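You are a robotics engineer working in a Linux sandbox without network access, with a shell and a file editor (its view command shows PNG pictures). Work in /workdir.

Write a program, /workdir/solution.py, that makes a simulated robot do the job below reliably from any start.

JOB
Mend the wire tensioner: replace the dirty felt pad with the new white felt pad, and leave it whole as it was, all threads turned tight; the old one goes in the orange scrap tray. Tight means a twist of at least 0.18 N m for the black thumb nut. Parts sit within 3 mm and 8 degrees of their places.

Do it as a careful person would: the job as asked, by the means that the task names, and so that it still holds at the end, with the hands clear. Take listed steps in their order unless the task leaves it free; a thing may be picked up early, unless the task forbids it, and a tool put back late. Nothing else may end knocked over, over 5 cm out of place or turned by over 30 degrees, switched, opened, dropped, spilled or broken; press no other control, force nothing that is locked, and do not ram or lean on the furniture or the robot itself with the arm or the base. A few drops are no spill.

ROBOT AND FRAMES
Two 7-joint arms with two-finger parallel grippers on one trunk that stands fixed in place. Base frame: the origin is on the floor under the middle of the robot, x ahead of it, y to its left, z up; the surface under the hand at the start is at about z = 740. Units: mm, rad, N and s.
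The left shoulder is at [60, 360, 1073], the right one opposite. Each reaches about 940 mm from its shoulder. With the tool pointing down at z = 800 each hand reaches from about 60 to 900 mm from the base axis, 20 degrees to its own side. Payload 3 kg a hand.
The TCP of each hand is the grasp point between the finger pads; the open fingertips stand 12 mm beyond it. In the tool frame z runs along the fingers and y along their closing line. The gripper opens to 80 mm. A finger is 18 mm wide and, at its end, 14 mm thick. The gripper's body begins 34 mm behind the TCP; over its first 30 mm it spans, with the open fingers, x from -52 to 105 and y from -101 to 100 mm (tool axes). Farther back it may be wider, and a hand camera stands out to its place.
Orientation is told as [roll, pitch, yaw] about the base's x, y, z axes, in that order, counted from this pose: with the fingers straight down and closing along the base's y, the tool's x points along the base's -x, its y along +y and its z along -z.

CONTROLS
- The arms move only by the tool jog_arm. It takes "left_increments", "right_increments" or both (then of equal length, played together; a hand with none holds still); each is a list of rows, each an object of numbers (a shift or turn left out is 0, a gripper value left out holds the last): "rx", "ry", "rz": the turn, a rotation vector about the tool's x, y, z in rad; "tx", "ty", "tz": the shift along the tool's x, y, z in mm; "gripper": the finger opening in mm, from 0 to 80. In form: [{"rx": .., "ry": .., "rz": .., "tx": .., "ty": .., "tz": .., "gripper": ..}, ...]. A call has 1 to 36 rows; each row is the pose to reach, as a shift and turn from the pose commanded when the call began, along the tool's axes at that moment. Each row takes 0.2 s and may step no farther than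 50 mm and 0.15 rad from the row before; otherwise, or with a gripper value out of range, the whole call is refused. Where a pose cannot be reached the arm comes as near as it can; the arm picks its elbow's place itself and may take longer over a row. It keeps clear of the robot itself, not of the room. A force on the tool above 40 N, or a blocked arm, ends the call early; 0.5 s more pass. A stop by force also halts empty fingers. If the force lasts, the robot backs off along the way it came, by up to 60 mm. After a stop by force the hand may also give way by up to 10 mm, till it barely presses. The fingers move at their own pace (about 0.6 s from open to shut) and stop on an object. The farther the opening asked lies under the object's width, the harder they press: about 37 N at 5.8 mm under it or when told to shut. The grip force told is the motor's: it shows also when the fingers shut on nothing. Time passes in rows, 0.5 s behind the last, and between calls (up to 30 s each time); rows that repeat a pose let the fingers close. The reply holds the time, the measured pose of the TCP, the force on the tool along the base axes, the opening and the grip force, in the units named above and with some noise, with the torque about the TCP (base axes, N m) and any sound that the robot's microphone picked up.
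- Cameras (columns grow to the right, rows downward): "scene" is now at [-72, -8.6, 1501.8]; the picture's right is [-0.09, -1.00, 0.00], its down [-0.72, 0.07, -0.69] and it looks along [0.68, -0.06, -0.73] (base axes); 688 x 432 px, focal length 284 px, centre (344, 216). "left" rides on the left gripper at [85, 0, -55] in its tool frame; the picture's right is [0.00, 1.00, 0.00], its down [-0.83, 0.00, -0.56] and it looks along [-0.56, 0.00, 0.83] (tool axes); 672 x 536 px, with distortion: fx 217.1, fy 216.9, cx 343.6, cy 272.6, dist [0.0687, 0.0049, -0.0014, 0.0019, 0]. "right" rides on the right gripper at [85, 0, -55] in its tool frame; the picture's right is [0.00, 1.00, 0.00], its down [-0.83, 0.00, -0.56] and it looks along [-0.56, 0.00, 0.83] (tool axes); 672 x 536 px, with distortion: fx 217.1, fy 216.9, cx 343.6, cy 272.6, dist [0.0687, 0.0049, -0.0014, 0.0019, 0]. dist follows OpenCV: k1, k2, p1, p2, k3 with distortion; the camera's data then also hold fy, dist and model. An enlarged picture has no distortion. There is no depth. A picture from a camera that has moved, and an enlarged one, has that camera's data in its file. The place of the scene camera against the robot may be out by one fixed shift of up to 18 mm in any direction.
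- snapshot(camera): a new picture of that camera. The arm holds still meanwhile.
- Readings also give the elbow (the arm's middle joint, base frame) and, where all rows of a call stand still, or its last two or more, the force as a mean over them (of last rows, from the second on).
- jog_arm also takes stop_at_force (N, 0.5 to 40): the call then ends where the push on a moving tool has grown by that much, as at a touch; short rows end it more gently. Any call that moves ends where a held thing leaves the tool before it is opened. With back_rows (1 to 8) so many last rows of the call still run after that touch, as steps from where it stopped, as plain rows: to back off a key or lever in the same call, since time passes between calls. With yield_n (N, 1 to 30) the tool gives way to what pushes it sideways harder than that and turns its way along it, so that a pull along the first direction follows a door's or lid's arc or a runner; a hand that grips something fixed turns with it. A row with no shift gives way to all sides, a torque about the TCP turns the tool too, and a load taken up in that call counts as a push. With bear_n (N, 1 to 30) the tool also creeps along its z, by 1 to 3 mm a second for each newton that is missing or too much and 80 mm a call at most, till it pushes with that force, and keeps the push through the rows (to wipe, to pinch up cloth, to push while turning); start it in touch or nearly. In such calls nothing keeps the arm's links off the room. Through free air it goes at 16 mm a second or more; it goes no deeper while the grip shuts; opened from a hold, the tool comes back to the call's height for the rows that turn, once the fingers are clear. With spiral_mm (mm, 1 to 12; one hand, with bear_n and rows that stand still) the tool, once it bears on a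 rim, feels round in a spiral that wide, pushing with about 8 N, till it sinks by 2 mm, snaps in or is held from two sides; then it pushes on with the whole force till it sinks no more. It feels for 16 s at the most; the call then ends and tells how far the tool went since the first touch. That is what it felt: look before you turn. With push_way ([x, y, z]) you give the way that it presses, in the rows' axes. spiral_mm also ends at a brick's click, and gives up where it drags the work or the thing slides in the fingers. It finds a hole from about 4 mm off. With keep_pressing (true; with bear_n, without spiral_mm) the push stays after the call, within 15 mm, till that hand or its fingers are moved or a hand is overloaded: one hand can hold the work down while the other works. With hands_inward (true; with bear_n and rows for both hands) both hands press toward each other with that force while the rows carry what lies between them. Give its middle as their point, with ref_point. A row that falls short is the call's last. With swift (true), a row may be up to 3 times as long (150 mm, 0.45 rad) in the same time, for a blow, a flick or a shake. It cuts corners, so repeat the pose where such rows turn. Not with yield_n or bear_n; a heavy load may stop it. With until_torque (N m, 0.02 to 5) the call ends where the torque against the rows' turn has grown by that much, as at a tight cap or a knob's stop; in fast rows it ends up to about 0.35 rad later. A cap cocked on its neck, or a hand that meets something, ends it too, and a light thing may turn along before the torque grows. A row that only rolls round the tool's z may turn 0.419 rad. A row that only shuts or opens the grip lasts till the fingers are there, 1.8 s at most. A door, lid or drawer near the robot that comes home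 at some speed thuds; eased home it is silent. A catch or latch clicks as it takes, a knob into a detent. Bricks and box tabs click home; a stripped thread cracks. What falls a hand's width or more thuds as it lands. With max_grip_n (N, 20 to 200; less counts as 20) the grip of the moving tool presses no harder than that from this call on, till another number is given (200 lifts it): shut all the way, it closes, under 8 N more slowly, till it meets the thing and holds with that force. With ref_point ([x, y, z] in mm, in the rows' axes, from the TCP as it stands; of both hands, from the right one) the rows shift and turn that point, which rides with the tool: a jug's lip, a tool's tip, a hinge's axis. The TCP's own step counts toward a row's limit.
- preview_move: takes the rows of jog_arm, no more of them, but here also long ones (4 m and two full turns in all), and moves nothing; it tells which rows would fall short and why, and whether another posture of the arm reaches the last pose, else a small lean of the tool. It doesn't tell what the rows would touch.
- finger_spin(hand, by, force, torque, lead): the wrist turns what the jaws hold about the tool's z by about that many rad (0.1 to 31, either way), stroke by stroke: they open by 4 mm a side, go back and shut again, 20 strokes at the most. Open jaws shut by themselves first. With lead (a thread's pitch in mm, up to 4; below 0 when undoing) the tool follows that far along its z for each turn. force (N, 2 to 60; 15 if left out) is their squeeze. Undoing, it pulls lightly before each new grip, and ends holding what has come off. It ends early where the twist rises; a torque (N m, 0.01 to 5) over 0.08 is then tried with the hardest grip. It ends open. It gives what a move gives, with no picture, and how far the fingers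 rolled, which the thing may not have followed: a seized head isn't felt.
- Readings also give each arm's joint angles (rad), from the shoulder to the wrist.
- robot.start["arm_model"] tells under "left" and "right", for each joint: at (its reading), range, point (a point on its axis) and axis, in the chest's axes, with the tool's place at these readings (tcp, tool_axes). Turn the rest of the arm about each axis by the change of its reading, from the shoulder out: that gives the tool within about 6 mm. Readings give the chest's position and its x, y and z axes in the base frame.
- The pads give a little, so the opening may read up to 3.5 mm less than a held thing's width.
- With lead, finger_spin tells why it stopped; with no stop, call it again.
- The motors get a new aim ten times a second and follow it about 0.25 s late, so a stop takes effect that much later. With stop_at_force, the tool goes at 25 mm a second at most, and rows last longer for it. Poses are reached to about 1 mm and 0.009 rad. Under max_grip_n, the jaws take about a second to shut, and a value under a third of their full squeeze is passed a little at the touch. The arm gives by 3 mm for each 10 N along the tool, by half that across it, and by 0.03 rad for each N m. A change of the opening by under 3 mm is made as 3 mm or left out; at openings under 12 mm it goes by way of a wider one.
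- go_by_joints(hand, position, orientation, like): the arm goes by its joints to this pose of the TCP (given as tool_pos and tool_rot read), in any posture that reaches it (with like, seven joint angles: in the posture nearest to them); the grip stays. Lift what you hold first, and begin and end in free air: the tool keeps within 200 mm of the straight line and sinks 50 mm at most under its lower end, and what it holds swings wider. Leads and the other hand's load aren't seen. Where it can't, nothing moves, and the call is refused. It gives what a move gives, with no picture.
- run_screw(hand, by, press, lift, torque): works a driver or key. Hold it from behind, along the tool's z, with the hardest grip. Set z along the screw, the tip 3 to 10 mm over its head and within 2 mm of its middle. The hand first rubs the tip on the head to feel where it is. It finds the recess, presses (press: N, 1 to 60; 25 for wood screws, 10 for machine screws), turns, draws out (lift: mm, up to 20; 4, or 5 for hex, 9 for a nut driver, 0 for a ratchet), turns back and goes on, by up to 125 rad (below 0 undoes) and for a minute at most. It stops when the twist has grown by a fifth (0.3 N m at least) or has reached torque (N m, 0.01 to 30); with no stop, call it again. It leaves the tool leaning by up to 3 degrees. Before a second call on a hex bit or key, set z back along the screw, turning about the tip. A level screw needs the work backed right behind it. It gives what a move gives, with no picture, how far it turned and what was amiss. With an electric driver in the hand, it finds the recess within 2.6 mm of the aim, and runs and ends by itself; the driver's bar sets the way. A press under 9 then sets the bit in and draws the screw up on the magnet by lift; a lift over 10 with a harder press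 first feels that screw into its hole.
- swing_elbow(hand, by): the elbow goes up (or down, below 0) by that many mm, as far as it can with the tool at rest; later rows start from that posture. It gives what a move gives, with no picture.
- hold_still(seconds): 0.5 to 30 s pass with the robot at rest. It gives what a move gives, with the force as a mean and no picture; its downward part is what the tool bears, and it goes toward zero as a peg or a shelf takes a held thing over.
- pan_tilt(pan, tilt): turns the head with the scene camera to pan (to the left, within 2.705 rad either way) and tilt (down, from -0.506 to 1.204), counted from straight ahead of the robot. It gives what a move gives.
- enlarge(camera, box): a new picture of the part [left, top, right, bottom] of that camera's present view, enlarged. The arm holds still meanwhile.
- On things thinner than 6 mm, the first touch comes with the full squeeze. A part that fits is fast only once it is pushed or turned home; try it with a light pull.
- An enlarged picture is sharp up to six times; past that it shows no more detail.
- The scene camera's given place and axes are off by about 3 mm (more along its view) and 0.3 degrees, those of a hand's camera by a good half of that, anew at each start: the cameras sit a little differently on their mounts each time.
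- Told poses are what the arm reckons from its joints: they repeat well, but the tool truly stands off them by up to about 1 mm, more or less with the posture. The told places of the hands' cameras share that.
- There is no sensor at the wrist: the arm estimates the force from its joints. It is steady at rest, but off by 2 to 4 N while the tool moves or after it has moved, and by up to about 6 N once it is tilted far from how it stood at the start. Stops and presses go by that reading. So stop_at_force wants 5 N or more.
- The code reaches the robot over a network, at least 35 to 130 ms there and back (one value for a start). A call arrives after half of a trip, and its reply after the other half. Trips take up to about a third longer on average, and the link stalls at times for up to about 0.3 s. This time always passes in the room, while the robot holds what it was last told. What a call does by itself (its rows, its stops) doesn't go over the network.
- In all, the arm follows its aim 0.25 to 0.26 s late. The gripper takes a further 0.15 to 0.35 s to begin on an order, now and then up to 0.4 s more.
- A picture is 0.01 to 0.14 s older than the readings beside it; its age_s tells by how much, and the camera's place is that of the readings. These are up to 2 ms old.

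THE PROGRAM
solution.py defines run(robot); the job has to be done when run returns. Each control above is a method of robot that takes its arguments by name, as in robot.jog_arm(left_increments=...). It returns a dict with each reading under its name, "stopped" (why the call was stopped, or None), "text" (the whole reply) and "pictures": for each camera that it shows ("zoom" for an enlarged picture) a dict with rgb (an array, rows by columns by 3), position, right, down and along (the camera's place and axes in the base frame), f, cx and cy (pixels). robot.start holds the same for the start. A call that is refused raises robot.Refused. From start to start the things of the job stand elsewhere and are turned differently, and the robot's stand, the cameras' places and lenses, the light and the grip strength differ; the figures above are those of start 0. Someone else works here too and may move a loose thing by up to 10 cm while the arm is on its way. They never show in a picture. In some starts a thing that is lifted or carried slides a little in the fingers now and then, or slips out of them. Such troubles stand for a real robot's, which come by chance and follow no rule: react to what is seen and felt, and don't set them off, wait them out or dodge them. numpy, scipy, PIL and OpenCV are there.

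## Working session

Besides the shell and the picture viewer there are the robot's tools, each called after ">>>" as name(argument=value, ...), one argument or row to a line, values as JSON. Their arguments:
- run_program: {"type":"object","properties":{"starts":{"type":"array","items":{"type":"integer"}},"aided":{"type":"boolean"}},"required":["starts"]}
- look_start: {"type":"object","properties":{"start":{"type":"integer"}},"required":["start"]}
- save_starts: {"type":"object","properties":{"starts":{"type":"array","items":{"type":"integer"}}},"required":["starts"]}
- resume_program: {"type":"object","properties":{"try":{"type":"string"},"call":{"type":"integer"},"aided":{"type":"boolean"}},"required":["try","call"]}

Start 0 reads:
time_s: 0.0
left_tool_pos: [592.2, 372.8, 993.3]
left_tool_rot: [0.0, 0.0, 0.0]
left_ft_force: [0.0, 0.0, 0.0]
left_moment: [0.0, 0.0, 0.0]
left_finger_gap: 80.1
left_grip_force: 0.0
left_joint angles: [-0.016, 0.047, -0.007, 2.224, 0.0, 0.871, -0.024]
left_elbow: [157.1, 361.9, 1385.0]
right_tool_pos: [591.0, -195.0, 1015.4]
right_tool_rot: [0.0, 0.0, 0.0]
right_ft_force: [0.0, 0.0, 0.0]
right_moment: [0.0, 0.0, 0.0]
right_finger_gap: 80.1
right_grip_force: 0.1
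right_joint angles: [0.222, 0.084, 0.08, 2.114, -0.009, 0.946, 0.307]
right_elbow: [165.1, -329.9, 1381.1]
chest position: [0.0, 0.0, 1073.0]
chest axes: [[1.0, 0.0, 0.0], [0.0, 1.0, 0.0], [0.0, 0.0, 1.0]]
head pan, tilt: [-0.094, 0.813]
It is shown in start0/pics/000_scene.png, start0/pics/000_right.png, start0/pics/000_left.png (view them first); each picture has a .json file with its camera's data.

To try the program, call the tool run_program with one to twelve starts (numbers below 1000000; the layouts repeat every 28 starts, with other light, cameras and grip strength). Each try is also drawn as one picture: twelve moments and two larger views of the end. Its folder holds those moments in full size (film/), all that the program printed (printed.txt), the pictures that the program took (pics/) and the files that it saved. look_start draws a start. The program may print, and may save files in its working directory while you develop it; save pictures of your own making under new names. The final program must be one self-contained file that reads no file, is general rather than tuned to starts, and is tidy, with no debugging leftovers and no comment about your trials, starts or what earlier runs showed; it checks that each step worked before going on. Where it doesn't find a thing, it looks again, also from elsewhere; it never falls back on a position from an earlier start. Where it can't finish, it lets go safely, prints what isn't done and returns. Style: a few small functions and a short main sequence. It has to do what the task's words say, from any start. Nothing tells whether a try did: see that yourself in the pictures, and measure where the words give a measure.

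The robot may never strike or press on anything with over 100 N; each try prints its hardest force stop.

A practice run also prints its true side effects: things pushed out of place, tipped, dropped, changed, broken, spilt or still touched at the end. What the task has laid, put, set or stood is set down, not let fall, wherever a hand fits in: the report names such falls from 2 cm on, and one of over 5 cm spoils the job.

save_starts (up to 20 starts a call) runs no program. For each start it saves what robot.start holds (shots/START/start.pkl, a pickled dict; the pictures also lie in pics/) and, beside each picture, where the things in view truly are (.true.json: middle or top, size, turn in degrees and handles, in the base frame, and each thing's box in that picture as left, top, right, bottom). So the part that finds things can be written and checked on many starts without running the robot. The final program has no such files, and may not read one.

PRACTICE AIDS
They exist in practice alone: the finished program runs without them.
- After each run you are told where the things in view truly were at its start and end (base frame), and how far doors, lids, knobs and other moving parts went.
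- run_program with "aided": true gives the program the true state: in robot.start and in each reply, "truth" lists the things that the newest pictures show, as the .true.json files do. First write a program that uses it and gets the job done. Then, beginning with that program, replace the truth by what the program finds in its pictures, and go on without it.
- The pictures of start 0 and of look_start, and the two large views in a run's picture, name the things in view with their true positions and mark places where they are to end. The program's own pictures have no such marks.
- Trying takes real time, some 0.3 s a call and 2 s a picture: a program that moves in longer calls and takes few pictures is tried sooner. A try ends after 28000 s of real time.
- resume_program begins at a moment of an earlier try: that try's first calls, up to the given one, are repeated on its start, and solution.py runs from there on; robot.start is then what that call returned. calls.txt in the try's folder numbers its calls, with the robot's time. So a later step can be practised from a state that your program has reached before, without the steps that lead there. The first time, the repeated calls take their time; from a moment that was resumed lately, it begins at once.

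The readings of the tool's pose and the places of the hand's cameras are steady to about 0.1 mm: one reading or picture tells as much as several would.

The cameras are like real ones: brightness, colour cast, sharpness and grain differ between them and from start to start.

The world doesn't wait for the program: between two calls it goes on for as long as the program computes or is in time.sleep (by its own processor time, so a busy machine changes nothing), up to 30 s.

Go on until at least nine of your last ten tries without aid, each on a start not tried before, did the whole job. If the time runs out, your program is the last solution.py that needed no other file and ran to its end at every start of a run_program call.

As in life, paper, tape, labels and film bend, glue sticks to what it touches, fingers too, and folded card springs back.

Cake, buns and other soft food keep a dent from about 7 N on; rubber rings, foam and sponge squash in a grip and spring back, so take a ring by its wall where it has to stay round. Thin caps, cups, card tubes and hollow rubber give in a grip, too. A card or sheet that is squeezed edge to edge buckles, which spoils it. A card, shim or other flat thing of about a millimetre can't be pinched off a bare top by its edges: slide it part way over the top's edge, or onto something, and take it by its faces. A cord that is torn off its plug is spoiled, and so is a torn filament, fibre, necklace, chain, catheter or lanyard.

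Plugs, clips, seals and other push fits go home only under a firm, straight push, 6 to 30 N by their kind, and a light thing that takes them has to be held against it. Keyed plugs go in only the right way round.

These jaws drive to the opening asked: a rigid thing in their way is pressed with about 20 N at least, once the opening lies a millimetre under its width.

```bash
cd /workdir; ls -laR . | head -50; for f in start0/pics/*.json; do echo $f; cat $f; echo; done; nproc; free -g; python3 -c "import cv2, scipy, numpy; print(cv2.__version__, scipy.__version__, numpy.__version__)"; pip list 2>/dev/null
```

```text
.:
total 16
drwxr-xr-x  4 agent agent 4096 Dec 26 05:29 .
drwxr-xr-x 22 root  root  4096 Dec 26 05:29 ..
drwxr-xr-x  2 agent agent 4096 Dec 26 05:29 pics
drwxr-xr-x  3 agent agent 4096 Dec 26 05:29 start0

./pics:
total 8
drwxr-xr-x 2 agent agent 4096 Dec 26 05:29 .
drwxr-xr-x 4 agent agent 4096 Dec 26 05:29 ..

./start0:
total 12
drwxr-xr-x 3 agent agent 4096 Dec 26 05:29 .
drwxr-xr-x 4 agent agent 4096 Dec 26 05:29 ..
drwxr-xr-x 2 agent agent 4096 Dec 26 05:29 pics

./start0/pics:
total 1368
drwxr-xr-x 2 agent agent   4096 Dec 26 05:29 .
drwxr-xr-x 3 agent agent   4096 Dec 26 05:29 ..
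-rw-r--r-- 1 agent agent    269 Jan  1  1970 000_left.json
-rw-r--r-- 1 agent agent 531614 Jan  1  1970 000_left.png
-rw-r--r-- 1 agent agent    272 Jan  1  1970 000_right.json
-rw-r--r-- 1 agent agent 440625 Jan  1  1970 000_right.png
-rw-r--r-- 1 agent agent    195 Jan  1  1970 000_scene.json
-rw-r--r-- 1 agent agent 405214 Jan  1  1970 000_scene.png
start0/pics/000_left.json
{"position": [506.4, 373.4, 1048.3], "right": [-0.0005, 1.0, 0.0005], "down": [0.8265, 0.0001, 0.563], "along": [0.563, 0.0007, -0.8265], "f": 217.1, "cx": 343.6, "cy": 272.6, "fy": 216.9, "dist": [0.0687, 0.0049, -0.0014, 0.0019, 0], "model": "radial", "age_s": 0.039}
start0/pics/000_right.json
{"position": [506.7, -196.1, 1072.2], "right": [-0.0007, 1.0, 0.0001], "down": [0.8269, 0.0005, 0.5623], "along": [0.5623, 0.0004, -0.8269], "f": 217.1, "cx": 343.6, "cy": 272.6, "fy": 216.9, "dist": [0.0687, 0.0049, -0.0014, 0.0019, 0], "model": "radial", "age_s": 0.045}
start0/pics/000_scene.json
{"position": [-72.0, -8.6, 1501.8], "right": [-0.0935, -0.9956, 0.0], "down": [-0.7228, 0.0679, -0.6877], "along": [0.6847, -0.0643, -0.726], "f": 283.8, "cx": 344.0, "cy": 216.0, "age_s": 0.029}
2
               total        used        free      shared  buff/cache   available
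Mem:               3           0           3           0           0           3
Swap:              0           0           0
4.12.0 1.16.1 2.3.5
```

View /workdir/start0/pics/000_scene.png

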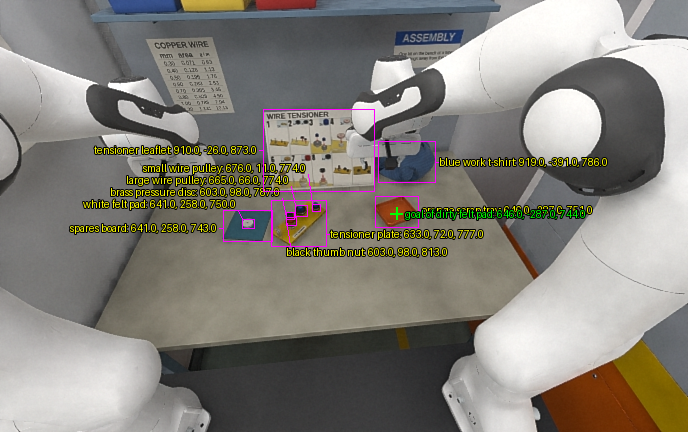

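View /workdir/start0/pics/000_right.png

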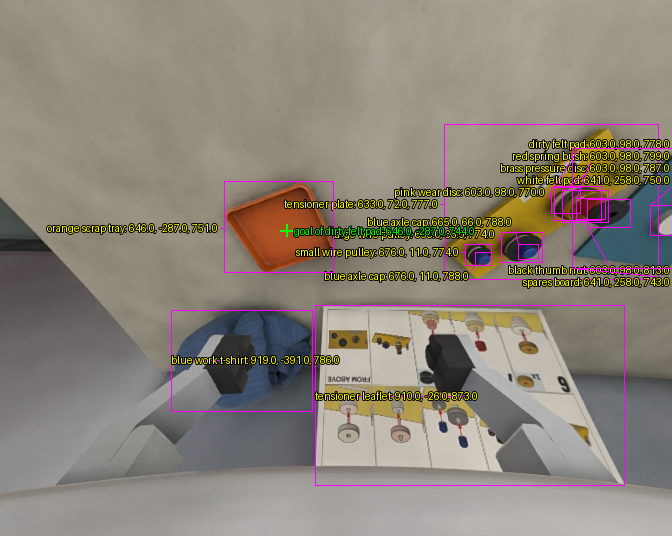

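View /workdir/start0/pics/000_left.png

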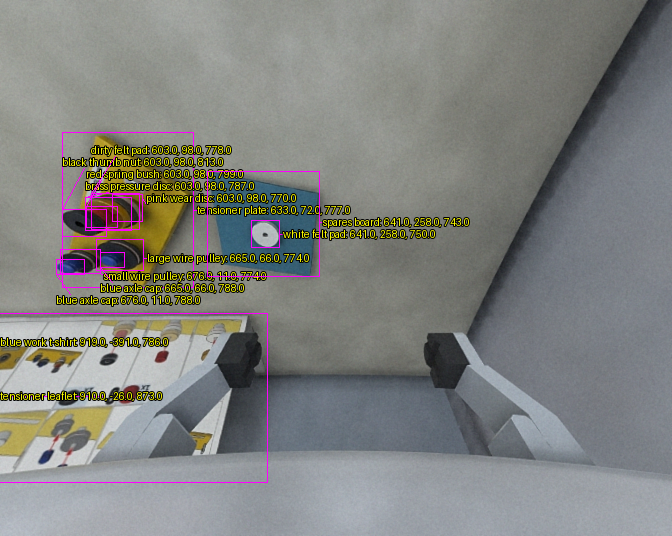

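>>> save_starts(
  starts=[0,1,2,3,4,5,6,7,8,9,10,11,12,13,14,15,16,17,18,19],
)

```text
shots/0: start.pkl, pics/000_scene.true.json, pics/000_right.true.json, pics/000_left.true.json
shots/1: start.pkl, pics/000_scene.true.json, pics/000_right.true.json, pics/000_left.true.json
shots/2: start.pkl, pics/000_scene.true.json, pics/000_right.true.json, pics/000_left.true.json
shots/3: start.pkl, pics/000_scene.true.json, pics/000_right.true.json, pics/000_left.true.json
shots/4: start.pkl, pics/000_scene.true.json, pics/000_right.true.json, pics/000_left.true.json
shots/5: start.pkl, pics/000_scene.true.json, pics/000_right.true.json, pics/000_left.true.json
shots/6: start.pkl, pics/000_scene.true.json, pics/000_right.true.json, pics/000_left.true.json
shots/7: start.pkl, pics/000_scene.true.json, pics/000_right.true.json, pics/000_left.true.json
shots/8: start.pkl, pics/000_scene.true.json, pics/000_right.true.json, pics/000_left.true.json
shots/9: start.pkl, pics/000_scene.true.json, pics/000_right.true.json, pics/000_left.true.json
shots/10: start.pkl, pics/000_scene.true.json, pics/000_right.true.json, pics/000_left.true.json
shots/11: start.pkl, pics/000_scene.true.json, pics/000_right.true.json, pics/000_left.true.json
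shots/12: start.pkl, pics/000_scene.true.json, pics/000_right.true.json, pics/000_left.true.json
shots/13: start.pkl, pics/000_scene.true.json, pics/000_right.true.json, pics/000_left.true.json
shots/14: start.pkl, pics/000_scene.true.json, pics/000_right.true.json, pics/000_left.true.json
shots/15: start.pkl, pics/000_scene.true.json, pics/000_right.true.json, pics/000_left.true.json
shots/16: start.pkl, pics/000_scene.true.json, pics/000_right.true.json, pics/000_left.true.json
shots/17: start.pkl, pics/000_scene.true.json, pics/000_right.true.json, pics/000_left.true.json
shots/18: start.pkl, pics/000_scene.true.json, pics/000_right.true.json, pics/000_left.true.json
shots/19: start.pkl, pics/000_scene.true.json, pics/000_right.true.json, pics/000_left.true.json
```

```bash
cd /workdir; cat shots/0/pics/000_scene.true.json; echo; cat shots/0/pics/000_right.true.json; echo; python3 -c "
import pickle
s=pickle.load(open('shots/0/start.pkl','rb'))
for k,v in s.items():
    if k=='pictures':
        for c,p in v.items(): print(c,{kk:(vv if kk!='rgb' else vv.shape) for kk,vv in p.items()})
    else: print(k,repr(v))
"
```

```text
{"time_s": 0.0, "things": [{"name": "tensioner plate", "centre": [633.0, 72.0, 777.0], "size": [200.0, 90.0, 75.0], "yaw": -41.0, "tilt": 0, "foot_top_z": [740.0, 815.0], "box": [271, 200, 326, 246]}, {"name": "pink wear disc", "centre": [603.0, 98.0, 770.0], "size": [34.0, 34.0, 8.0], "yaw": -41.0, "tilt": 0, "foot_top_z": [766.0, 774.0]}, {"name": "white felt pad", "centre": [641.0, 258.0, 750.0], "size": [38.0, 38.0, 9.0], "yaw": -100.0, "tilt": 0, "foot_top_z": [746.0, 755.0], "box": [242, 219, 254, 228]}, {"name": "brass pressure disc", "centre": [603.0, 98.0, 787.0], "size": [34.0, 34.0, 9.0], "yaw": -41.0, "tilt": 0, "foot_top_z": [783.0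, 792.0], "box": [286, 217, 296, 225]}, {"name": "red spring bush", "centre": [603.0, 98.0, 799.0], "size": [20.0, 20.0, 14.0], "yaw": -41.0, "tilt": 0, "foot_top_z": [792.0, 806.0]}, {"name": "large wire pulley", "centre": [665.0, 66.0, 774.0], "size": [42.0, 42.0, 12.0], "yaw": -41.0, "tilt": 0, "foot_top_z": [768.0, 780.0], "box": [295, 205, 307, 216]}, {"name": "small wire pulley", "centre": [676.0, 11.0, 774.0], "size": [30.0, 30.0, 12.0], "yaw": -41.0, "tilt": 0, "foot_top_z": [768.0, 780.0], "box": [312, 204, 320, 211]}, {"name": "black thumb nut", "centre": [603.0, 98.0, 813.0], "size": [26.0, 26.0, 14.0], "yaw": -41.0, "tilt": 0, "foot_top_z": [806.0, 820.0], "box": [286, 212, 294, 219]}, {"name": "blue axle cap", "centre": [665.0, 66.0, 788.0], "size": [16.0, 16.0, 14.0], "yaw": -41.0, "tilt": 0, "foot_top_z": [781.0, 795.0]}, {"name": "blue axle cap", "centre": [676.0, 11.0, 788.0], "size": [16.0, 16.0, 14.0], "yaw": -41.0, "tilt": 0, "foot_top_z": [781.0, 795.0]}, {"name": "dirty felt pad", "centre": [603.0, 98.0, 778.0], "size": [38.0, 38.0, 9.0], "yaw": -41.0, "tilt": 0, "foot_top_z": [774.0, 783.0]}, {"name": "orange scrap tray", "top": [646.0, -287.0, 744.0], "size": [120.0, 100.0], "yaw": -71.0}, {"name": "spares board", "centre": [641.0, 258.0, 743.0], "size": [140.0, 140.0, 6.0], "yaw": -100.0, "tilt": 0, "foot_top_z": [740.0, 746.0], "box": [223, 210, 272, 241]}, {"name": "orange scrap tray", "centre": [646.0, -287.0, 751.0], "size": [130.0, 110.0, 22.0], "yaw": -71.0, "tilt": 0, "foot_top_z": [740.0, 762.0], "box": [375, 196, 418, 227]}, {"name": "tensioner leaflet", "centre": [910.0, -26.0, 873.0], "size": [420.0, 193.0, 265.0], "yaw": -91.0, "tilt": 0, "foot_top_z": [740.0, 1005.0], "box": [263, 109, 374, 191]}, {"name": "blue work t-shirt", "centre":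 [919.0, -391.0, 786.0], "corners": [[999.0, -296.0, 745.0], [872.0, -273.0, 749.0], [831.0, -477.0, 808.0], [1014.0, -493.0, 755.0]], "top_z": 881.0, "own_corners": [[1017.0, -434.0, 742.0], [985.0, -416.0, 741.0], [1016.0, -351.0, 770.0], [1015.0, -366.0, 744.0]], "lies_open": 0.12, "neck": [860.0, -369.0, 818.0], "box": [378, 141, 435, 182]}]}
{"time_s": 0.0, "things": [{"name": "tensioner plate", "centre": [633.0, 72.0, 777.0], "size": [200.0, 90.0, 75.0], "yaw": -41.0, "tilt": 0, "foot_top_z": [740.0, 815.0], "box": [444, 124, 658, 279]}, {"name": "pink wear disc", "centre": [603.0, 98.0, 770.0], "size": [34.0, 34.0, 8.0], "yaw": -41.0, "tilt": 0, "foot_top_z": [766.0, 774.0], "box": [551, 187, 580, 213]}, {"name": "white felt pad", "centre": [641.0, 258.0, 750.0], "size": [38.0, 38.0, 9.0], "yaw": -100.0, "tilt": 0, "foot_top_z": [746.0, 755.0], "box": [650, 205, 705, 235]}, {"name": "brass pressure disc", "centre": [603.0, 98.0, 787.0], "size": [34.0, 34.0, 9.0], "yaw": -41.0, "tilt": 0, "foot_top_z": [783.0, 792.0], "box": [562, 190, 608, 222]}, {"name": "red spring bush", "centre": [603.0, 98.0, 799.0], "size": [20.0, 20.0, 14.0], "yaw": -41.0, "tilt": 0, "foot_top_z": [792.0, 806.0], "box": [576, 198, 605, 219]}, {"name": "large wire pulley", "centre": [665.0, 66.0, 774.0], "size": [42.0, 42.0, 12.0], "yaw": -41.0, "tilt": 0, "foot_top_z": [768.0, 780.0], "box": [501, 232, 542, 262]}, {"name": "small wire pulley", "centre": [676.0, 11.0, 774.0], "size": [30.0, 30.0, 12.0], "yaw": -41.0, "tilt": 0, "foot_top_z": [768.0, 780.0], "box": [465, 244, 491, 265]}, {"name": "black thumb nut", "centre": [603.0, 98.0, 813.0], "size": [26.0, 26.0, 14.0], "yaw": -41.0, "tilt": 0, "foot_top_z": [806.0, 820.0], "box": [587, 199, 630, 227]}, {"name": "blue axle cap", "centre":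 [665.0, 66.0, 788.0], "size": [16.0, 16.0, 14.0], "yaw": -41.0, "tilt": 0, "foot_top_z": [781.0, 795.0], "box": [518, 244, 538, 259]}, {"name": "blue axle cap", "centre": [676.0, 11.0, 788.0], "size": [16.0, 16.0, 14.0], "yaw": -41.0, "tilt": 0, "foot_top_z": [781.0, 795.0], "box": [475, 252, 491, 265]}, {"name": "dirty felt pad", "centre": [603.0, 98.0, 778.0], "size": [38.0, 38.0, 9.0], "yaw": -41.0, "tilt": 0, "foot_top_z": [774.0, 783.0], "box": [554, 186, 601, 220]}, {"name": "orange scrap tray", "top": [646.0, -287.0, 744.0], "size": [120.0, 100.0], "yaw": -71.0}, {"name": "spares board", "centre": [641.0, 258.0, 743.0], "size": [140.0, 140.0, 6.0], "yaw": -100.0, "tilt": 0, "foot_top_z": [740.0, 746.0], "box": [572, 148, 739, 268]}, {"name": "orange scrap tray", "centre": [646.0, -287.0, 751.0], "size": [130.0, 110.0, 22.0], "yaw": -71.0, "tilt": 0, "foot_top_z": [740.0, 762.0], "box": [224, 181, 333, 272]}, {"name": "tensioner leaflet", "centre": [910.0, -26.0, 873.0], "size": [420.0, 193.0, 265.0], "yaw": -91.0, "tilt": 0, "foot_top_z": [740.0, 1005.0], "box": [315, 305, 624, 485]}, {"name": "blue work t-shirt", "centre": [919.0, -391.0, 786.0], "corners": [[999.0, -296.0, 745.0], [872.0, -273.0, 749.0], [831.0, -477.0, 808.0], [1014.0, -493.0, 755.0]], "top_z": 881.0, "own_corners": [[1017.0, -434.0, 742.0], [985.0, -416.0, 741.0], [1016.0, -351.0, 770.0], [1015.0, -366.0, 744.0]], "lies_open": 0.12, "neck": [860.0, -369.0, 818.0], "box": [171, 310, 312, 411]}]}
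stopped None
text 'time_s: 0.0\nleft_tool_pos: [592.2, 372.8, 993.3]\nleft_tool_rot: [0.0, 0.0, 0.0]\nleft_ft_force: [0.0, 0.0, 0.0]\nleft_moment: [0.0, 0.0, 0.0]\nleft_finger_gap: 80.1\nleft_grip_force: 0.0\nleft_joint angles: [-0.016, 0.047, -0.007, 2.224, 0.0, 0.871, -0.024]\nleft_elbow: [157.1, 361.9, 1385.0]\nright_tool_pos: [591.0, -195.0, 1015.4]\nright_tool_rot: [0.0, 0.0, 0.0]\nright_ft_force: [0.0, 0.0, 0.0]\nright_moment: [0.0, 0.0, 0.0]\nright_finger_gap: 80.1\nright_grip_force: 0.1\nright_joint angles: [0.222, 0.084, 0.08, 2.114, -0.009, 0.946, 0.307]\nright_elbow: [165.1, -329.9, 1381.1]\nchest position: [0.0, 0.0, 1073.0]\nchest axes: [[1.0, 0.0, 0.0], [0.0, 1.0, 0.0], [0.0, 0.0, 1.0]]\nhead pan, tilt: [-0.094, 0.813]'
time_s 0.0
left_tool_pos [592.2, 372.8, 993.3]
left_tool_rot [0.0, 0.0, 0.0]
left_ft_force [0.0, 0.0, 0.0]
left_moment [0.0, 0.0, 0.0]
left_finger_gap 80.1
left_grip_force 0.0
left_joint angles [-0.016, 0.047, -0.007, 2.224, 0.0, 0.871, -0.024]
left_elbow [157.1, 361.9, 1385.0]
right_tool_pos [591.0, -195.0, 1015.4]
right_tool_rot [0.0, 0.0, 0.0]
right_ft_force [0.0, 0.0, 0.0]
right_moment [0.0, 0.0, 0.0]
right_finger_gap 80.1
right_grip_force 0.1
right_joint angles [0.222, 0.084, 0.08, 2.114, -0.009, 0.946, 0.307]
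right_elbow [165.1, -329.9, 1381.1]
chest position [0.0, 0.0, 1073.0]
chest axes [[1.0, 0.0, 0.0], [0.0, 1.0, 0.0], [0.0, 0.0, 1.0]]
head pan, tilt [-0.094, 0.813]
scene {'position': array([ -72. ,   -8.6, 1501.8]), 'right': array([-0.0935, -0.9956,  0.    ]), 'down': array([-0.7228,  0.0679, -0.6877]), 'along': array([ 0.6847, -0.0643, -0.726 ]), 'f': 283.8, 'cx': 344.0, 'cy': 216.0, 'age_s': 0.029, 'rgb': (432, 688, 3)}
right {'position': array([ 506.7, -196.1, 1072.2]), 'right': array([-7.e-04,  1.e+00,  1.e-04]), 'down': array([8.269e-01, 5.000e-04, 5.623e-01]), 'along': array([ 5.623e-01,  4.000e-04, -8.269e-01]), 'f': 217.1, 'cx': 343.6, 'cy': 272.6, 'fy': 216.9, 'dist': array([ 0.0687,  0.0049, -0.0014,  0.0019,  0.    ]), 'model': 'radial', 'age_s': 0.045, 'rgb': (536, 672, 3)}
left {'position': array([ 506.4,  373.4, 1048.3]), 'right': array([-5.e-04,  1.e+00,  5.e-04]), 'down': array([8.265e-01, 1.000e-04, 5.630e-01]), 'along': array([ 5.630e-01,  7.000e-04, -8.265e-01]), 'f': 217.1, 'cx': 343.6, 'cy': 272.6, 'fy': 216.9, 'dist': array([ 0.0687,  0.0049, -0.0014,  0.0019,  0.    ]), 'model': 'radial', 'age_s': 0.039, 'rgb': (536, 672, 3)}
arm_model {'left': {'at': [-0.01641, 0.04782, -0.00785, 2.22337, 0.00035, 0.87022, -0.02443], 'range': [[-2.86234, 2.86234], [-1.72788, 1.72788], [-2.86234, 2.86234], [0.10472, 3.03687], [-2.86234, 2.86234], [-0.57596, 3.12414], [-3.64774, 2.07694]], 'point': [[60.0, 360.0, 0.0], [60.0, 360.0, 0.0], [75.1, 360.2, 315.6], [157.5, 362.2, 311.7], [504.1, 370.7, 127.3], [504.1, 370.7, 127.3], [592.1, 372.8, 20.3]], 'axis': [[0.0, 0.0, -1.0], [-0.0163, 0.9999, 0.0], [-0.0477, -0.0008, -0.9989], [-0.0241, 0.9997, 0.0004], [-0.7643, -0.0187, 0.6445], [-0.0244, 0.9997, 0.0001], [-0.0001, -0.0001, 1.0]], 'slides': [False, False, False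, False, False, False, False], 'tcp': [592.1, 372.8, -79.7], 'tool_axes': [[-1.0, 0.0, -0.0001], [0.0, 1.0, 0.0001], [0.0001, 0.0001, -1.0]]}, 'right': {'at': [0.22148, 0.08465, 0.08116, 2.11307, -0.00873, 0.9451, 0.30735], 'range': [[-2.86234, 2.86234], [-1.72788, 1.72788], [-2.86234, 2.86234], [0.10472, 3.03687], [-2.86234, 2.86234], [-0.57596, 3.12414], [-3.64774, 2.07694]], 'point': [[60.0, -360.0, 0.0], [60.0, -360.0, 0.0], [86.0, -354.1, 314.9], [164.5, -329.6, 307.9], [507.3, -221.6, 149.6], [507.3, -221.6, 149.6], [591.1, -195.0, 42.5]], 'axis': [[0.0, 0.0, 1.0], [-0.2197, 0.9756, 0.0], [0.0824, 0.0186, 0.9964], [-0.2977, 0.9546, 0.0068], [0.7721, 0.245, -0.5863], [-0.3026, 0.9531, -0.0002], [-0.0007, -0.0004, -1.0]], 'slides': [False, False, False, False, False, False, False], 'tcp': [591.1, -195.0, -57.5], 'tool_axes': [[-1.0, -0.0001, 0.0007], [-0.0001, 1.0, -0.0004], [-0.0007, -0.0004, -1.0]]}}
```

>>> save_starts(
  starts=[20,21,22,23,24,25,26,27],
)

```text
shots/20: start.pkl, pics/000_scene.true.json, pics/000_right.true.json, pics/000_left.true.json
shots/21: start.pkl, pics/000_scene.true.json, pics/000_right.true.json, pics/000_left.true.json
shots/22: start.pkl, pics/000_scene.true.json, pics/000_right.true.json, pics/000_left.true.json
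shots/23: start.pkl, pics/000_scene.true.json, pics/000_right.true.json, pics/000_left.true.json
shots/24: start.pkl, pics/000_scene.true.json, pics/000_right.true.json, pics/000_left.true.json
shots/25: start.pkl, pics/000_scene.true.json, pics/000_right.true.json, pics/000_left.true.json
shots/26: start.pkl, pics/000_scene.true.json, pics/000_right.true.json, pics/000_left.true.json
shots/27: start.pkl, pics/000_scene.true.json, pics/000_right.true.json, pics/000_left.true.json
```

```bash
cd /workdir; cat > summ.py <<'E'
import json,pickle,glob
import numpy as np
for s in range(28):
    th={}
    for c in ['scene','left','right']:
        for t in json.load(open(f'shots/{s}/pics/000_{c}.true.json'))['things']:
            if 'centre' in t: th.setdefault(t['name'],t)
    st=pickle.load(open(f'shots/{s}/start.pkl','rb'))
    print(s,'L',st['left_tool_pos'],st['left_tool_rot'],'R',st['right_tool_pos'],st['right_tool_rot'],st['head pan, tilt'], st['chest position'])
    for n,t in th.items():
        if 'axle' in n or 'pulley' in n: continue
        print('    ',n,t['centre'],t.get('size'),t.get('yaw'),t.get('foot_top_z'))
E
python3 summ.py | head -150
python3 - <<'E'
import pickle,numpy as np
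from PIL import Image
for k in range(2):
    ims=[pickle.load(open(f'/workdir/shots/{s}/start.pkl','rb'))['pictures']['scene']['rgb'][60:330,130:560] for s in range(k*14,k*14+14)]
    ims+= [ims[0]*0]*2
    Image.fromarray(np.vstack([np.hstack(ims[i*4:i*4+4]) for i in range(4)])).save(f'/workdir/pics/m{k}.png')
E
```

```text
0 L [592.2, 372.8, 993.3] [0.0, 0.0, 0.0] R [591.0, -195.0, 1015.4] [0.0, 0.0, 0.0] [-0.094, 0.813] [0.0, 0.0, 1073.0]
     tensioner plate [633.0, 72.0, 777.0] [200.0, 90.0, 75.0] -41.0 [740.0, 815.0]
     pink wear disc [603.0, 98.0, 770.0] [34.0, 34.0, 8.0] -41.0 [766.0, 774.0]
     white felt pad [641.0, 258.0, 750.0] [38.0, 38.0, 9.0] -100.0 [746.0, 755.0]
     brass pressure disc [603.0, 98.0, 787.0] [34.0, 34.0, 9.0] -41.0 [783.0, 792.0]
     red spring bush [603.0, 98.0, 799.0] [20.0, 20.0, 14.0] -41.0 [792.0, 806.0]
     black thumb nut [603.0, 98.0, 813.0] [26.0, 26.0, 14.0] -41.0 [806.0, 820.0]
     dirty felt pad [603.0, 98.0, 778.0] [38.0, 38.0, 9.0] -41.0 [774.0, 783.0]
     spares board [641.0, 258.0, 743.0] [140.0, 140.0, 6.0] -100.0 [740.0, 746.0]
     orange scrap tray [646.0, -287.0, 751.0] [130.0, 110.0, 22.0] -71.0 [740.0, 762.0]
     tensioner leaflet [910.0, -26.0, 873.0] [420.0, 193.0, 265.0] -91.0 [740.0, 1005.0]
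     blue work t-shirt [919.0, -391.0, 786.0] None None NoneTraceback (most recent call last):
  File "/workdir/summ.py", line 9, in <module>
    print(s,'L',st['left_tool_pos'],st['left_tool_rot'],'R',st['right_tool_pos'],st['right_tool_rot'],st['head pan, tilt'], st['chest position'])
                                                                                                      ~~^^^^^^^^^^^^^^^^^^
KeyError: 'head pan, tilt'
```

View /workdir/pics/m0.png

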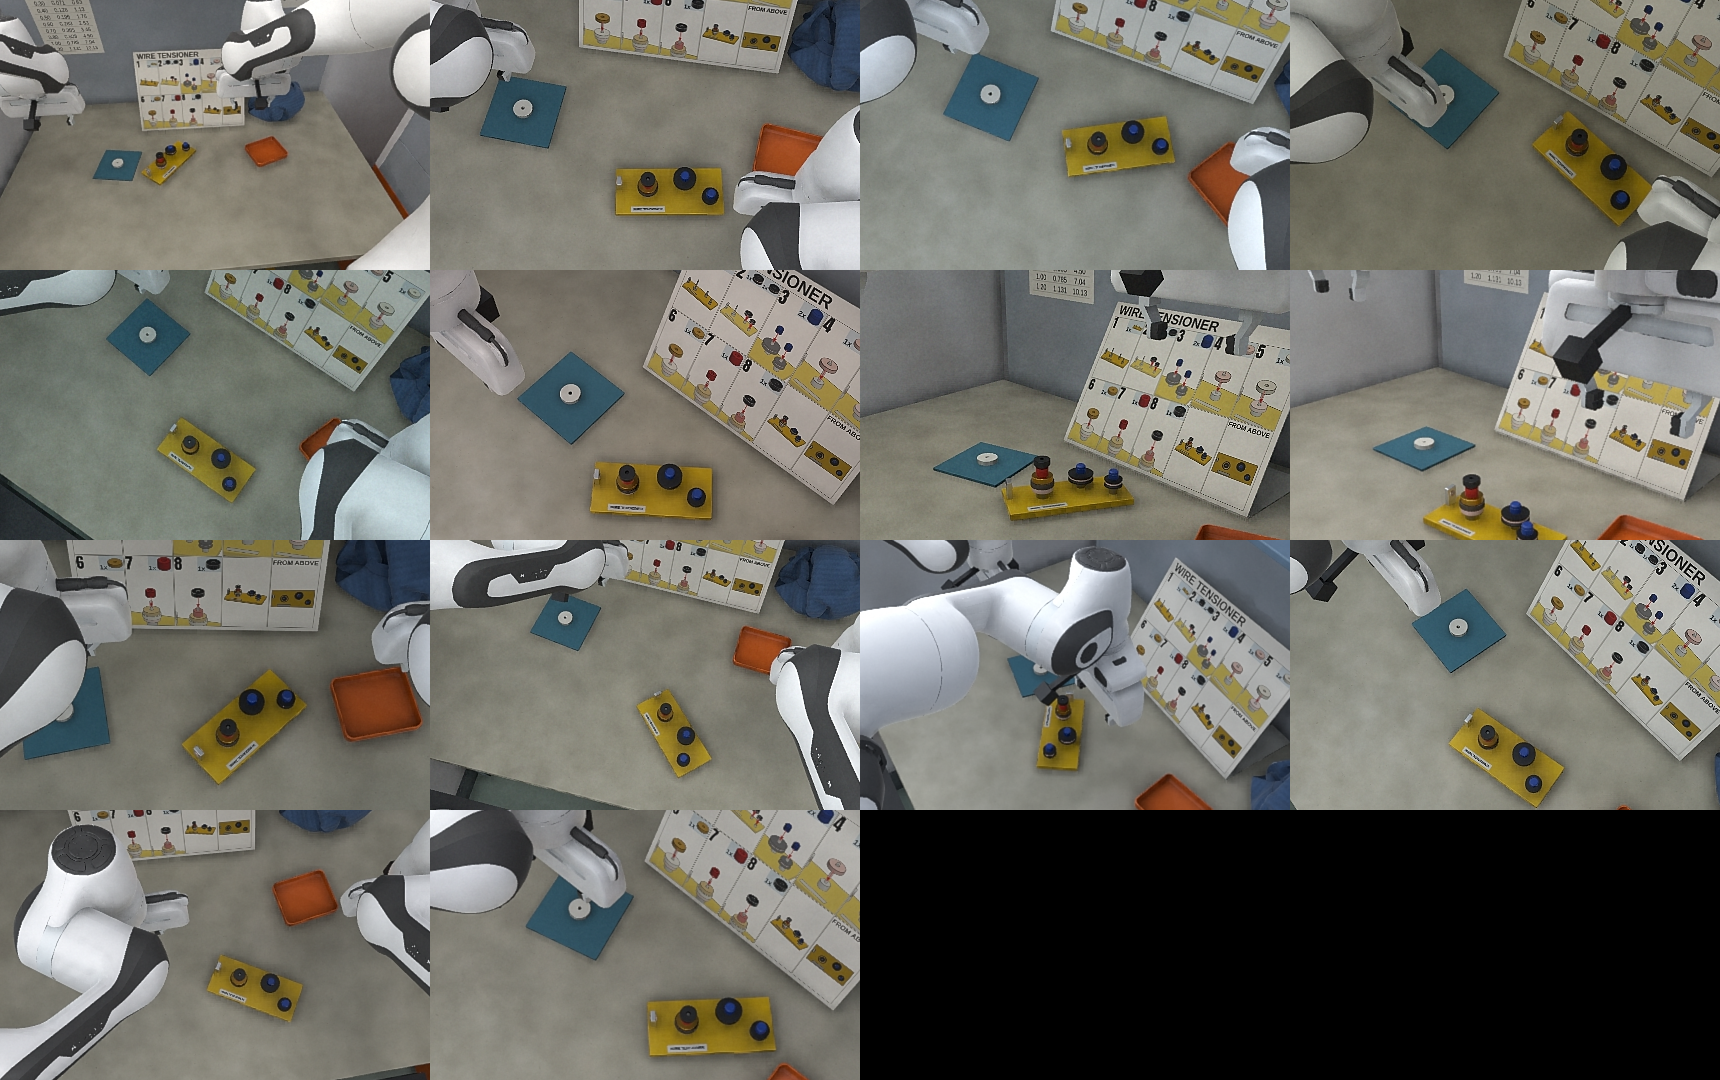

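View /workdir/pics/m1.png

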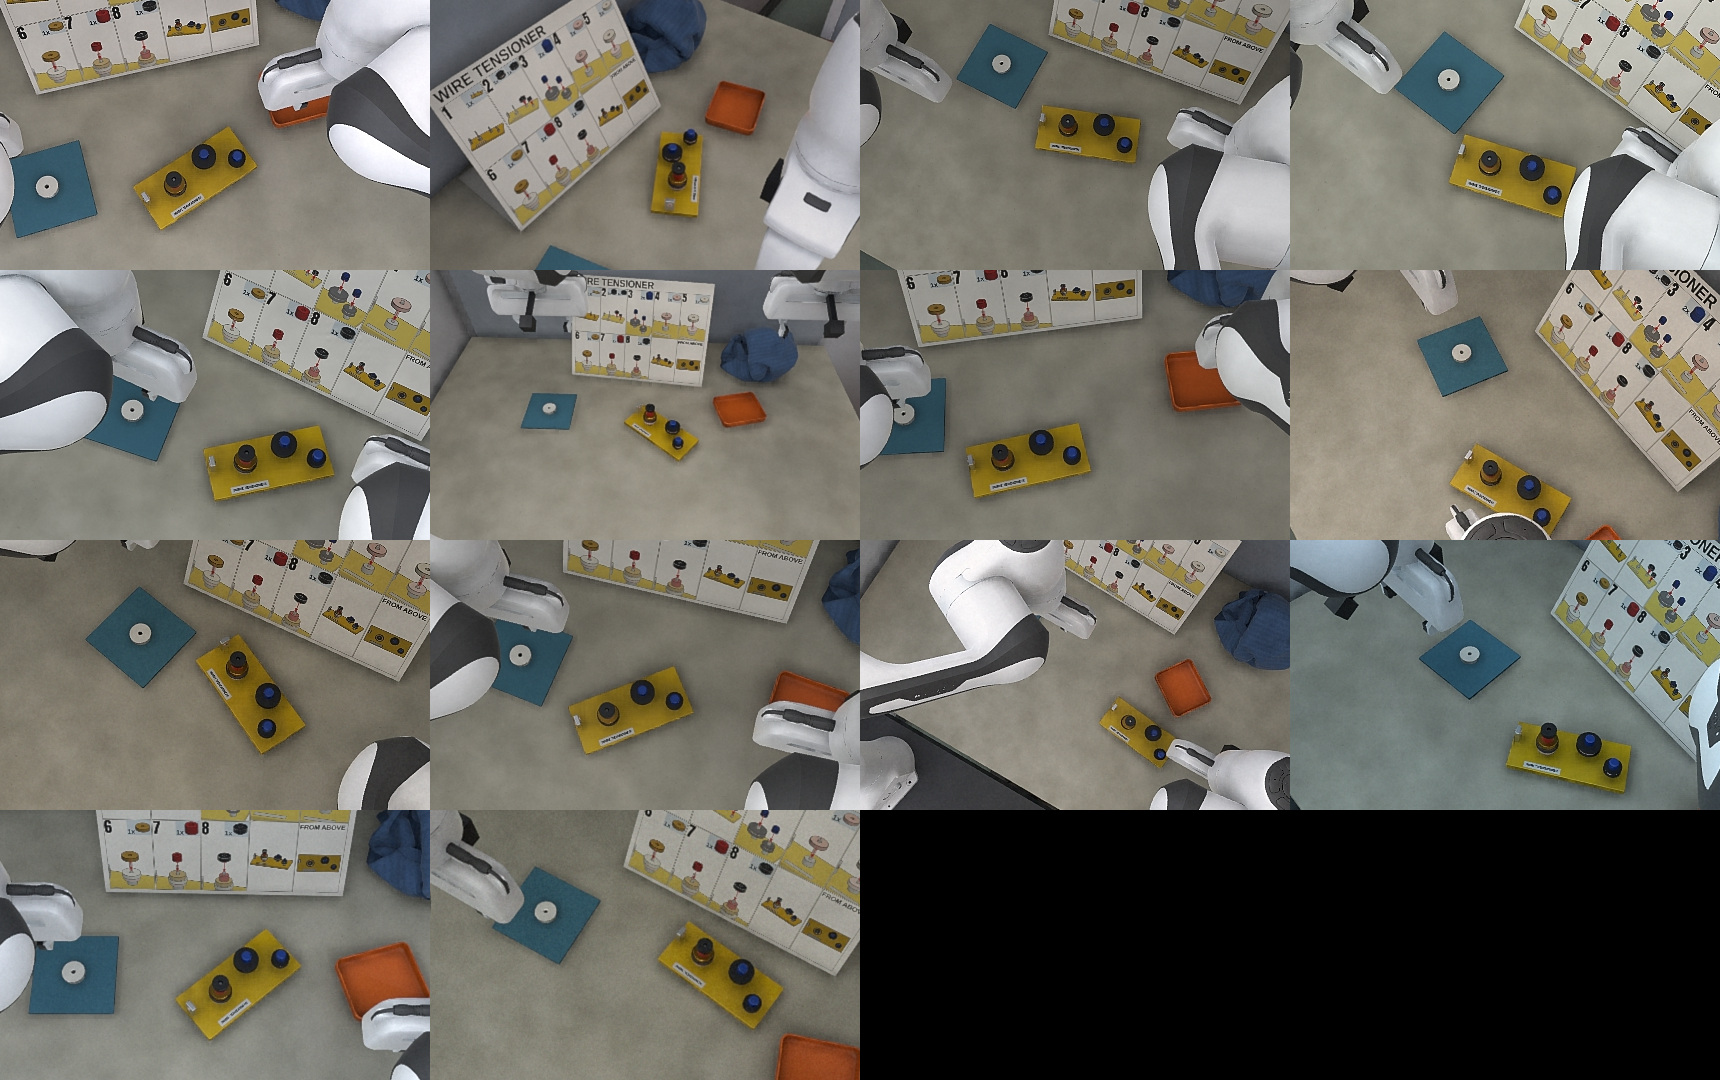

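```bash
cd /workdir; cat > summ.py <<'E'
import json,pickle,glob
import numpy as np
for s in range(28):
    th={}
    for c in ['scene','left','right']:
        for t in json.load(open(f'shots/{s}/pics/000_{c}.true.json'))['things']:
            if 'centre' in t: th.setdefault(t['name'],t)
    st=pickle.load(open(f'shots/{s}/start.pkl','rb'))
    sc=st['pictures']['scene']
    print(s,'L',st['left_tool_pos'],'R',st['right_tool_pos'],st['left_tool_rot'] if any(st['left_tool_rot']) else '',st['right_tool_rot'] if any(st['right_tool_rot']) else '',st.get('head pan, tilt'), st['chest position'][2], 'cam',sc['position'],sc['f'],sc['rgb'].shape, st['pictures']['left']['f'],st['pictures']['left']['rgb'].shape)
    o=''
    for n,k in [('tensioner plate','pl'),('black thumb nut','nut'),('white felt pad','w'),('spares board','b'),('orange scrap tray','tr'),('tensioner leaflet','lf'),('blue work t-shirt','sh')]:
        t=th.get(n)
        if t: o+=f" {k}{[int(v) for v in t['centre']]}@{t.get('yaw')}"
    print('    ',o.replace(', ',','), set(th)-{'tensioner plate','pink wear disc','white felt pad','brass pressure disc','red spring bush','large wire pulley','small wire pulley','black thumb nut','blue axle cap','dirty felt pad','spares board','orange scrap tray','tensioner leaflet','blue work t-shirt'})
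    sizes={n:tuple(t['size']) for n,t in th.items() if 'size' in t}
    if s==0: s0=sizes
    d={n:v for n,v in sizes.items() if s0.get(n)!=v}
    if d: print('     diff',d)
E
python3 summ.py
```

```text
0 L [592.2, 372.8, 993.3] R [591.0, -195.0, 1015.4]   [-0.094, 0.813] 1073.0 cam [ -72.    -8.6 1501.8] 283.8 (432, 688, 3) 217.1 (536, 672, 3)
      pl[633,72,777]@-41.0 nut[603,98,813]@-41.0 w[641,258,750]@-100.0 b[641,258,743]@-100.0 tr[646,-287,751]@-71.0 lf[910,-26,873]@-91.0 sh[919,-391,786]@None set()
1 L [592.5, 246.9, 1018.1] R [450.3, -251.3, 994.0]   None 1073.0 cam [ 230.2  -70.5 1676.1] 525.3 (432, 688, 3) 217.1 (536, 672, 3)
      pl[544,-65,777]@-80.0 nut[537,-26,813]@-80.0 w[666,248,750]@-92.0 b[666,248,743]@-92.0 tr[650,-283,751]@-96.0 set()
2 L [587.9, 240.4, 1100.3] R [586.5, -268.9, 1084.4]   None 1072.9 cam [ 378.   -58.7 1688.9] 523.1 (432, 688, 3) 217.1 (536, 672, 3)
      pl[649,-36,777]@-58.0 nut[628,-2,813]@-58.0 w[645,227,750]@-89.0 b[645,227,743]@-89.0 tr[662,-254,751]@-119.0 set()
3 L [549.9, 264.1, 1013.5] R [594.4, -179.9, 1077.8] [0.0, 0.0, -0.002] [-0.001, -0.002, 0.002] None 1072.9 cam [ 384.3  -79.5 1694.7] 593.5 (432, 688, 3) 217.1 (536, 672, 3)
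      pl[722,14,777]@-97.0 nut[727,54,813]@-97.0 w[667,297,750]@-91.0 b[667,297,743]@-91.0 tr[649,-232,751]@-78.0 lf[910,64,873]@-85.0 set()
4 L [591.3, 241.8, 1054.4] R [525.0, -292.0, 1061.8]   None 1072.9 cam [ 303.5 -129.4 1738.2] 469.5 (432, 688, 3) 217.1 (536, 672, 3)
      pl[450,-21,777]@-92.0 nut[452,19,813]@-92.0 w[619,252,750]@-98.0 b[619,252,743]@-98.0 tr[612,-250,751]@-109.0 lf[869,-10,873]@-93.0 set()
5 L [559.7, 242.5, 1088.6] R [523.5, -236.6, 1007.5]  [0.0, 0.002, 0.0] None 1072.9 cam [ 395.2 -195.  1674.9] 593.5 (432, 688, 3) 217.1 (536, 672, 3)
      pl[684,51,777]@-51.0 nut[659,82,813]@-51.0 w[722,286,750]@-89.0 b[722,286,743]@-89.0 tr[720,-235,751]@-76.0 set()
6 L [562.0, 361.6, 1070.3] R [656.5, -207.7, 1073.8]   None 1073.1 cam [ 150.9 -523.3 1196. ] 593.5 (432, 688, 3) 217.1 (536, 672, 3)
      pl[756,73,777]@-31.0 nut[722,94,813]@-31.0 w[755,277,750]@-76.0 b[755,277,743]@-76.0 tr[787,-223,751]@-71.0 set()
7 L [526.9, 185.6, 1076.0] R [510.9, -321.7, 1031.4] [0.0, 0.0, -0.002] [0.0, -0.002, 0.0] None 1073.0 cam [  64.8 -570.2 1218.4] 593.5 (432, 688, 3) 217.1 (536, 672, 3)
      pl[592,-60,777]@-84.0 nut[588,-20,813]@-84.0 w[712,243,750]@-87.0 b[712,243,743]@-87.0 tr[698,-255,751]@-81.0 set()
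8 L [562.2, 115.0, 1096.5] R [530.5, -338.6, 1062.1]   None 1073.0 cam [ 248.8  -49.6 1669. ] 593.5 (432, 688, 3) 217.1 (536, 672, 3)
      pl[576,-122,777]@-52.0 nut[552,-91,813]@-52.0 w[625,178,750]@-83.0 b[625,178,743]@-83.0 tr[595,-341,751]@-84.0 lf[857,-68,873]@-96.0 sh[868,-441,786]@None set()
9 L [625.7, 167.4, 1006.1] R [440.0, -310.4, 1091.7]  [0.0, 0.0, 0.002] None 1073.1 cam [ 123.   -96.2 1738.6] 435.5 (432, 688, 3) 217.1 (536, 672, 3)
      pl[425,-86,777]@-137.0 nut[454,-59,813]@-137.0 w[659,254,750]@-99.0 b[659,254,743]@-99.0 tr[684,-259,751]@-94.0 lf[902,-30,873]@-92.0 set()
10 L [500.6, 195.8, 1018.7] R [506.6, -191.2, 1079.8] [0.0, 0.0, -0.004] [0.0, -0.002, 0.0] None 1073.0 cam [ 138.9 -736.2 1823.8] 593.5 (432, 688, 3) 217.1 (536, 672, 3)
      pl[542,2,777]@-126.0 nut[565,35,813]@-126.0 w[597,203,750]@-101.0 b[597,203,743]@-101.0 tr[641,-290,751]@-79.0 set()
11 L [611.1, 103.6, 1079.9] R [433.3, -347.1, 1081.0]   None 1073.2 cam [ 452.9 -336.2 1700.2] 535.4 (432, 688, 3) 217.1 (536, 672, 3)
      pl[633,-121,777]@-75.0 nut[623,-83,813]@-75.0 w[728,149,750]@-92.0 b[728,149,743]@-92.0 tr[692,-391,751]@-82.0 set()
12 L [481.8, 56.7, 1034.9] R [463.7, -402.0, 996.5] [0.0, 0.0, -0.002]  None 1072.9 cam [ 221.1  -39.9 1758.1] 458.6 (432, 688, 3) 217.1 (536, 672, 3)
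      pl[409,-165,777]@-121.0 nut[430,-131,813]@-121.0 w[590,173,750]@-92.0 b[590,173,743]@-92.0 tr[601,-324,751]@-81.0 lf[863,-31,873]@-94.0 set()
13 L [660.7, 115.5, 1034.1] R [467.5, -295.0, 1069.5]  [0.0, -0.002, 0.0] None 1072.9 cam [ 418.8 -226.3 1658.4] 593.5 (432, 688, 3) 217.1 (536, 672, 3)
      pl[712,-120,777]@-47.0 nut[685,-91,813]@-47.0 w[730,184,750]@-76.0 b[730,184,743]@-76.0 tr[686,-306,751]@-89.0 lf[969,-49,873]@-92.0 set()
14 L [552.8, 320.8, 1056.9] R [520.1, -152.3, 1057.0] [0.0, 0.0, -0.001] [-0.001, 0.002, 0.0] None 1072.8 cam [ 293.5   85.5 1699.3] 572.2 (432, 688, 3) 217.1 (536, 672, 3)
      pl[547,29,777]@-73.0 nut[535,67,813]@-73.0 w[603,279,750]@-90.0 b[603,279,743]@-90.0 tr[644,-196,751]@-91.0 set()
15 L [495.6, 233.4, 1067.5] R [629.2, -279.7, 1096.3] [0.002, 0.0, -0.002]  None 1073.0 cam [ 487.6  550.3 1531.7] 476.7 (432, 688, 3) 217.1 (536, 672, 3)
      pl[755,34,777]@-63.0 nut[737,69,813]@-63.0 w[782,359,750]@-79.0 tr[741,-189,751]@-77.0 set()
16 L [508.6, 286.5, 1054.9] R [600.4, -194.1, 1056.3] [0.0, 0.0, -0.002]  None 1072.8 cam [ 386.2  -80.4 1721.9] 506.9 (432, 688, 3) 217.1 (536, 672, 3)
      pl[635,35,777]@-71.0 nut[622,72,813]@-71.0 w[685,261,750]@-90.0 b[685,261,743]@-90.0 tr[672,-287,751]@-76.0 lf[906,9,873]@-84.0 set()
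17 L [479.0, 216.7, 1046.3] R [589.9, -229.3, 1014.3]  [0.0, 0.0, -0.002] None 1073.0 cam [ 370.4 -142.4 1723.8] 593.5 (432, 688, 3) 217.1 (536, 672, 3)
      pl[545,-12,777]@-69.0 nut[531,25,813]@-69.0 w[610,183,750]@-90.0 b[610,183,743]@-90.0 tr[586,-335,751]@-104.0 lf[860,-53,873]@-91.0 sh[868,-441,786]@None set()
18 L [519.3, 152.6, 1062.4] R [525.1, -235.8, 1048.5] [0.002, 0.0, 0.0] [0.0, 0.0, -0.001] None 1073.2 cam [ 276.8  -90.6 1670.8] 593.5 (432, 688, 3) 217.1 (536, 672, 3)
      pl[611,-30,777]@-51.0 nut[586,1,813]@-51.0 w[593,215,750]@-83.0 b[593,215,743]@-83.0 tr[606,-267,751]@-115.0 lf[865,-38,873]@-92.0 set()
19 L [595.2, 247.2, 1052.7] R [569.7, -314.3, 1074.2]   [0.045, 0.873] 1073.1 cam [ -75.5    4.1 1496.3] 345.1 (432, 688, 3) 217.1 (536, 672, 3)
      pl[551,-20,777]@-129.0 nut[576,11,813]@-129.0 w[621,309,750]@-90.0 b[621,309,743]@-90.0 tr[642,-249,751]@-76.0 lf[858,52,873]@-96.0 sh[869,-341,786]@None set()
20 L [573.9, 182.3, 1007.2] R [565.1, -348.4, 1015.7]   None 1072.9 cam [ 247.   -59.1 1696. ] 588.4 (432, 688, 3) 217.1 (536, 672, 3)
      pl[558,-14,777]@-84.0 nut[553,25,813]@-84.0 w[666,194,750]@-94.0 b[666,194,743]@-94.0 tr[670,-342,751]@-90.0 lf[903,-40,873]@-88.0 sh[918,-441,786]@None set()
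21 L [631.4, 251.6, 1086.6] R [510.9, -156.3, 994.9]   None 1073.0 cam [ 474.4 -200.8 1670. ] 539.4 (432, 688, 3) 217.1 (536, 672, 3)
      pl[636,9,777]@-65.0 nut[619,45,813]@-65.0 w[713,297,750]@-99.0 b[713,297,743]@-99.0 tr[690,-199,751]@-87.0 set()
22 L [641.9, 158.8, 1031.9] R [548.7, -396.3, 991.2] [0.0, -0.002, -0.002] [0.0, 0.002, 0.003] None 1072.9 cam [ 317.6 -208.2 1697.8] 593.5 (432, 688, 3) 217.1 (536, 672, 3)
      pl[633,-94,777]@-115.0 nut[650,-58,813]@-115.0 w[627,124,750]@-100.0 b[627,124,743]@-100.0 tr[585,-386,751]@-58.0 lf[865,-87,873]@-86.0 sh[868,-491,786]@None set()
23 L [571.7, 145.7, 1047.0] R [492.5, -288.2, 1100.3] [-0.003, 0.0, 0.0]  None 1073.1 cam [ 370.3 -108.2 1720.2] 574.7 (432, 688, 3) 217.1 (536, 672, 3)
      pl[552,-31,777]@-54.0 nut[529,1,813]@-54.0 w[597,184,750]@-97.0 b[597,184,743]@-97.0 tr[627,-326,751]@-95.0 lf[871,-50,873]@-89.0 set()
24 L [524.5, 119.1, 1088.8] R [424.3, -303.0, 1022.1]   None 1073.0 cam [ 339.5  -47.1 1765.2] 383.8 (432, 688, 3) 217.1 (536, 672, 3)
      pl[459,-180,777]@-97.0 nut[464,-140,813]@-97.0 w[600,280,750]@-90.0 b[600,280,743]@-90.0 tr[620,-226,751]@-126.0 lf[853,65,873]@-94.0 set()
25 L [487.4, 288.7, 1039.0] R [660.2, -201.0, 991.7] [0.002, 0.001, -0.002] [-0.002, 0.0, 0.003] None 1072.9 cam [ 206.  -222.6 1604. ] 580.9 (432, 688, 3) 217.1 (536, 672, 3)
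      pl[619,76,777]@-57.0 nut[597,110,813]@-57.0 w[636,359,750]@-86.0 b[636,359,743]@-86.0 tr[684,-197,751]@-93.0 lf[899,116,873]@-98.0 sh[918,-291,786]@None set()
26 L [647.3, 201.9, 1041.2] R [534.6, -304.3, 1020.5] [0.002, 0.0, -0.003] [0.0, 0.0, -0.002] None 1073.1 cam [ 368.9  -58.5 1673.4] 593.5 (432, 688, 3) 217.1 (536, 672, 3)
      pl[705,-83,777]@-50.0 nut[679,-52,813]@-50.0 w[719,193,750]@-89.0 b[719,193,743]@-89.0 tr[709,-319,751]@-73.0 set()
27 L [526.8, 274.0, 1099.2] R [502.4, -264.1, 1082.4] [0.0, 0.002, 0.002] [0.002, -0.002, 0.0] None 1073.0 cam [ 367.3  -84.  1695.7] 593.5 (432, 688, 3) 217.1 (536, 672, 3)
      pl[722,-16,777]@-97.0 nut[727,24,813]@-97.0 w[665,302,750]@-89.0 b[665,302,743]@-89.0 tr[651,-230,751]@-71.0 set()
```

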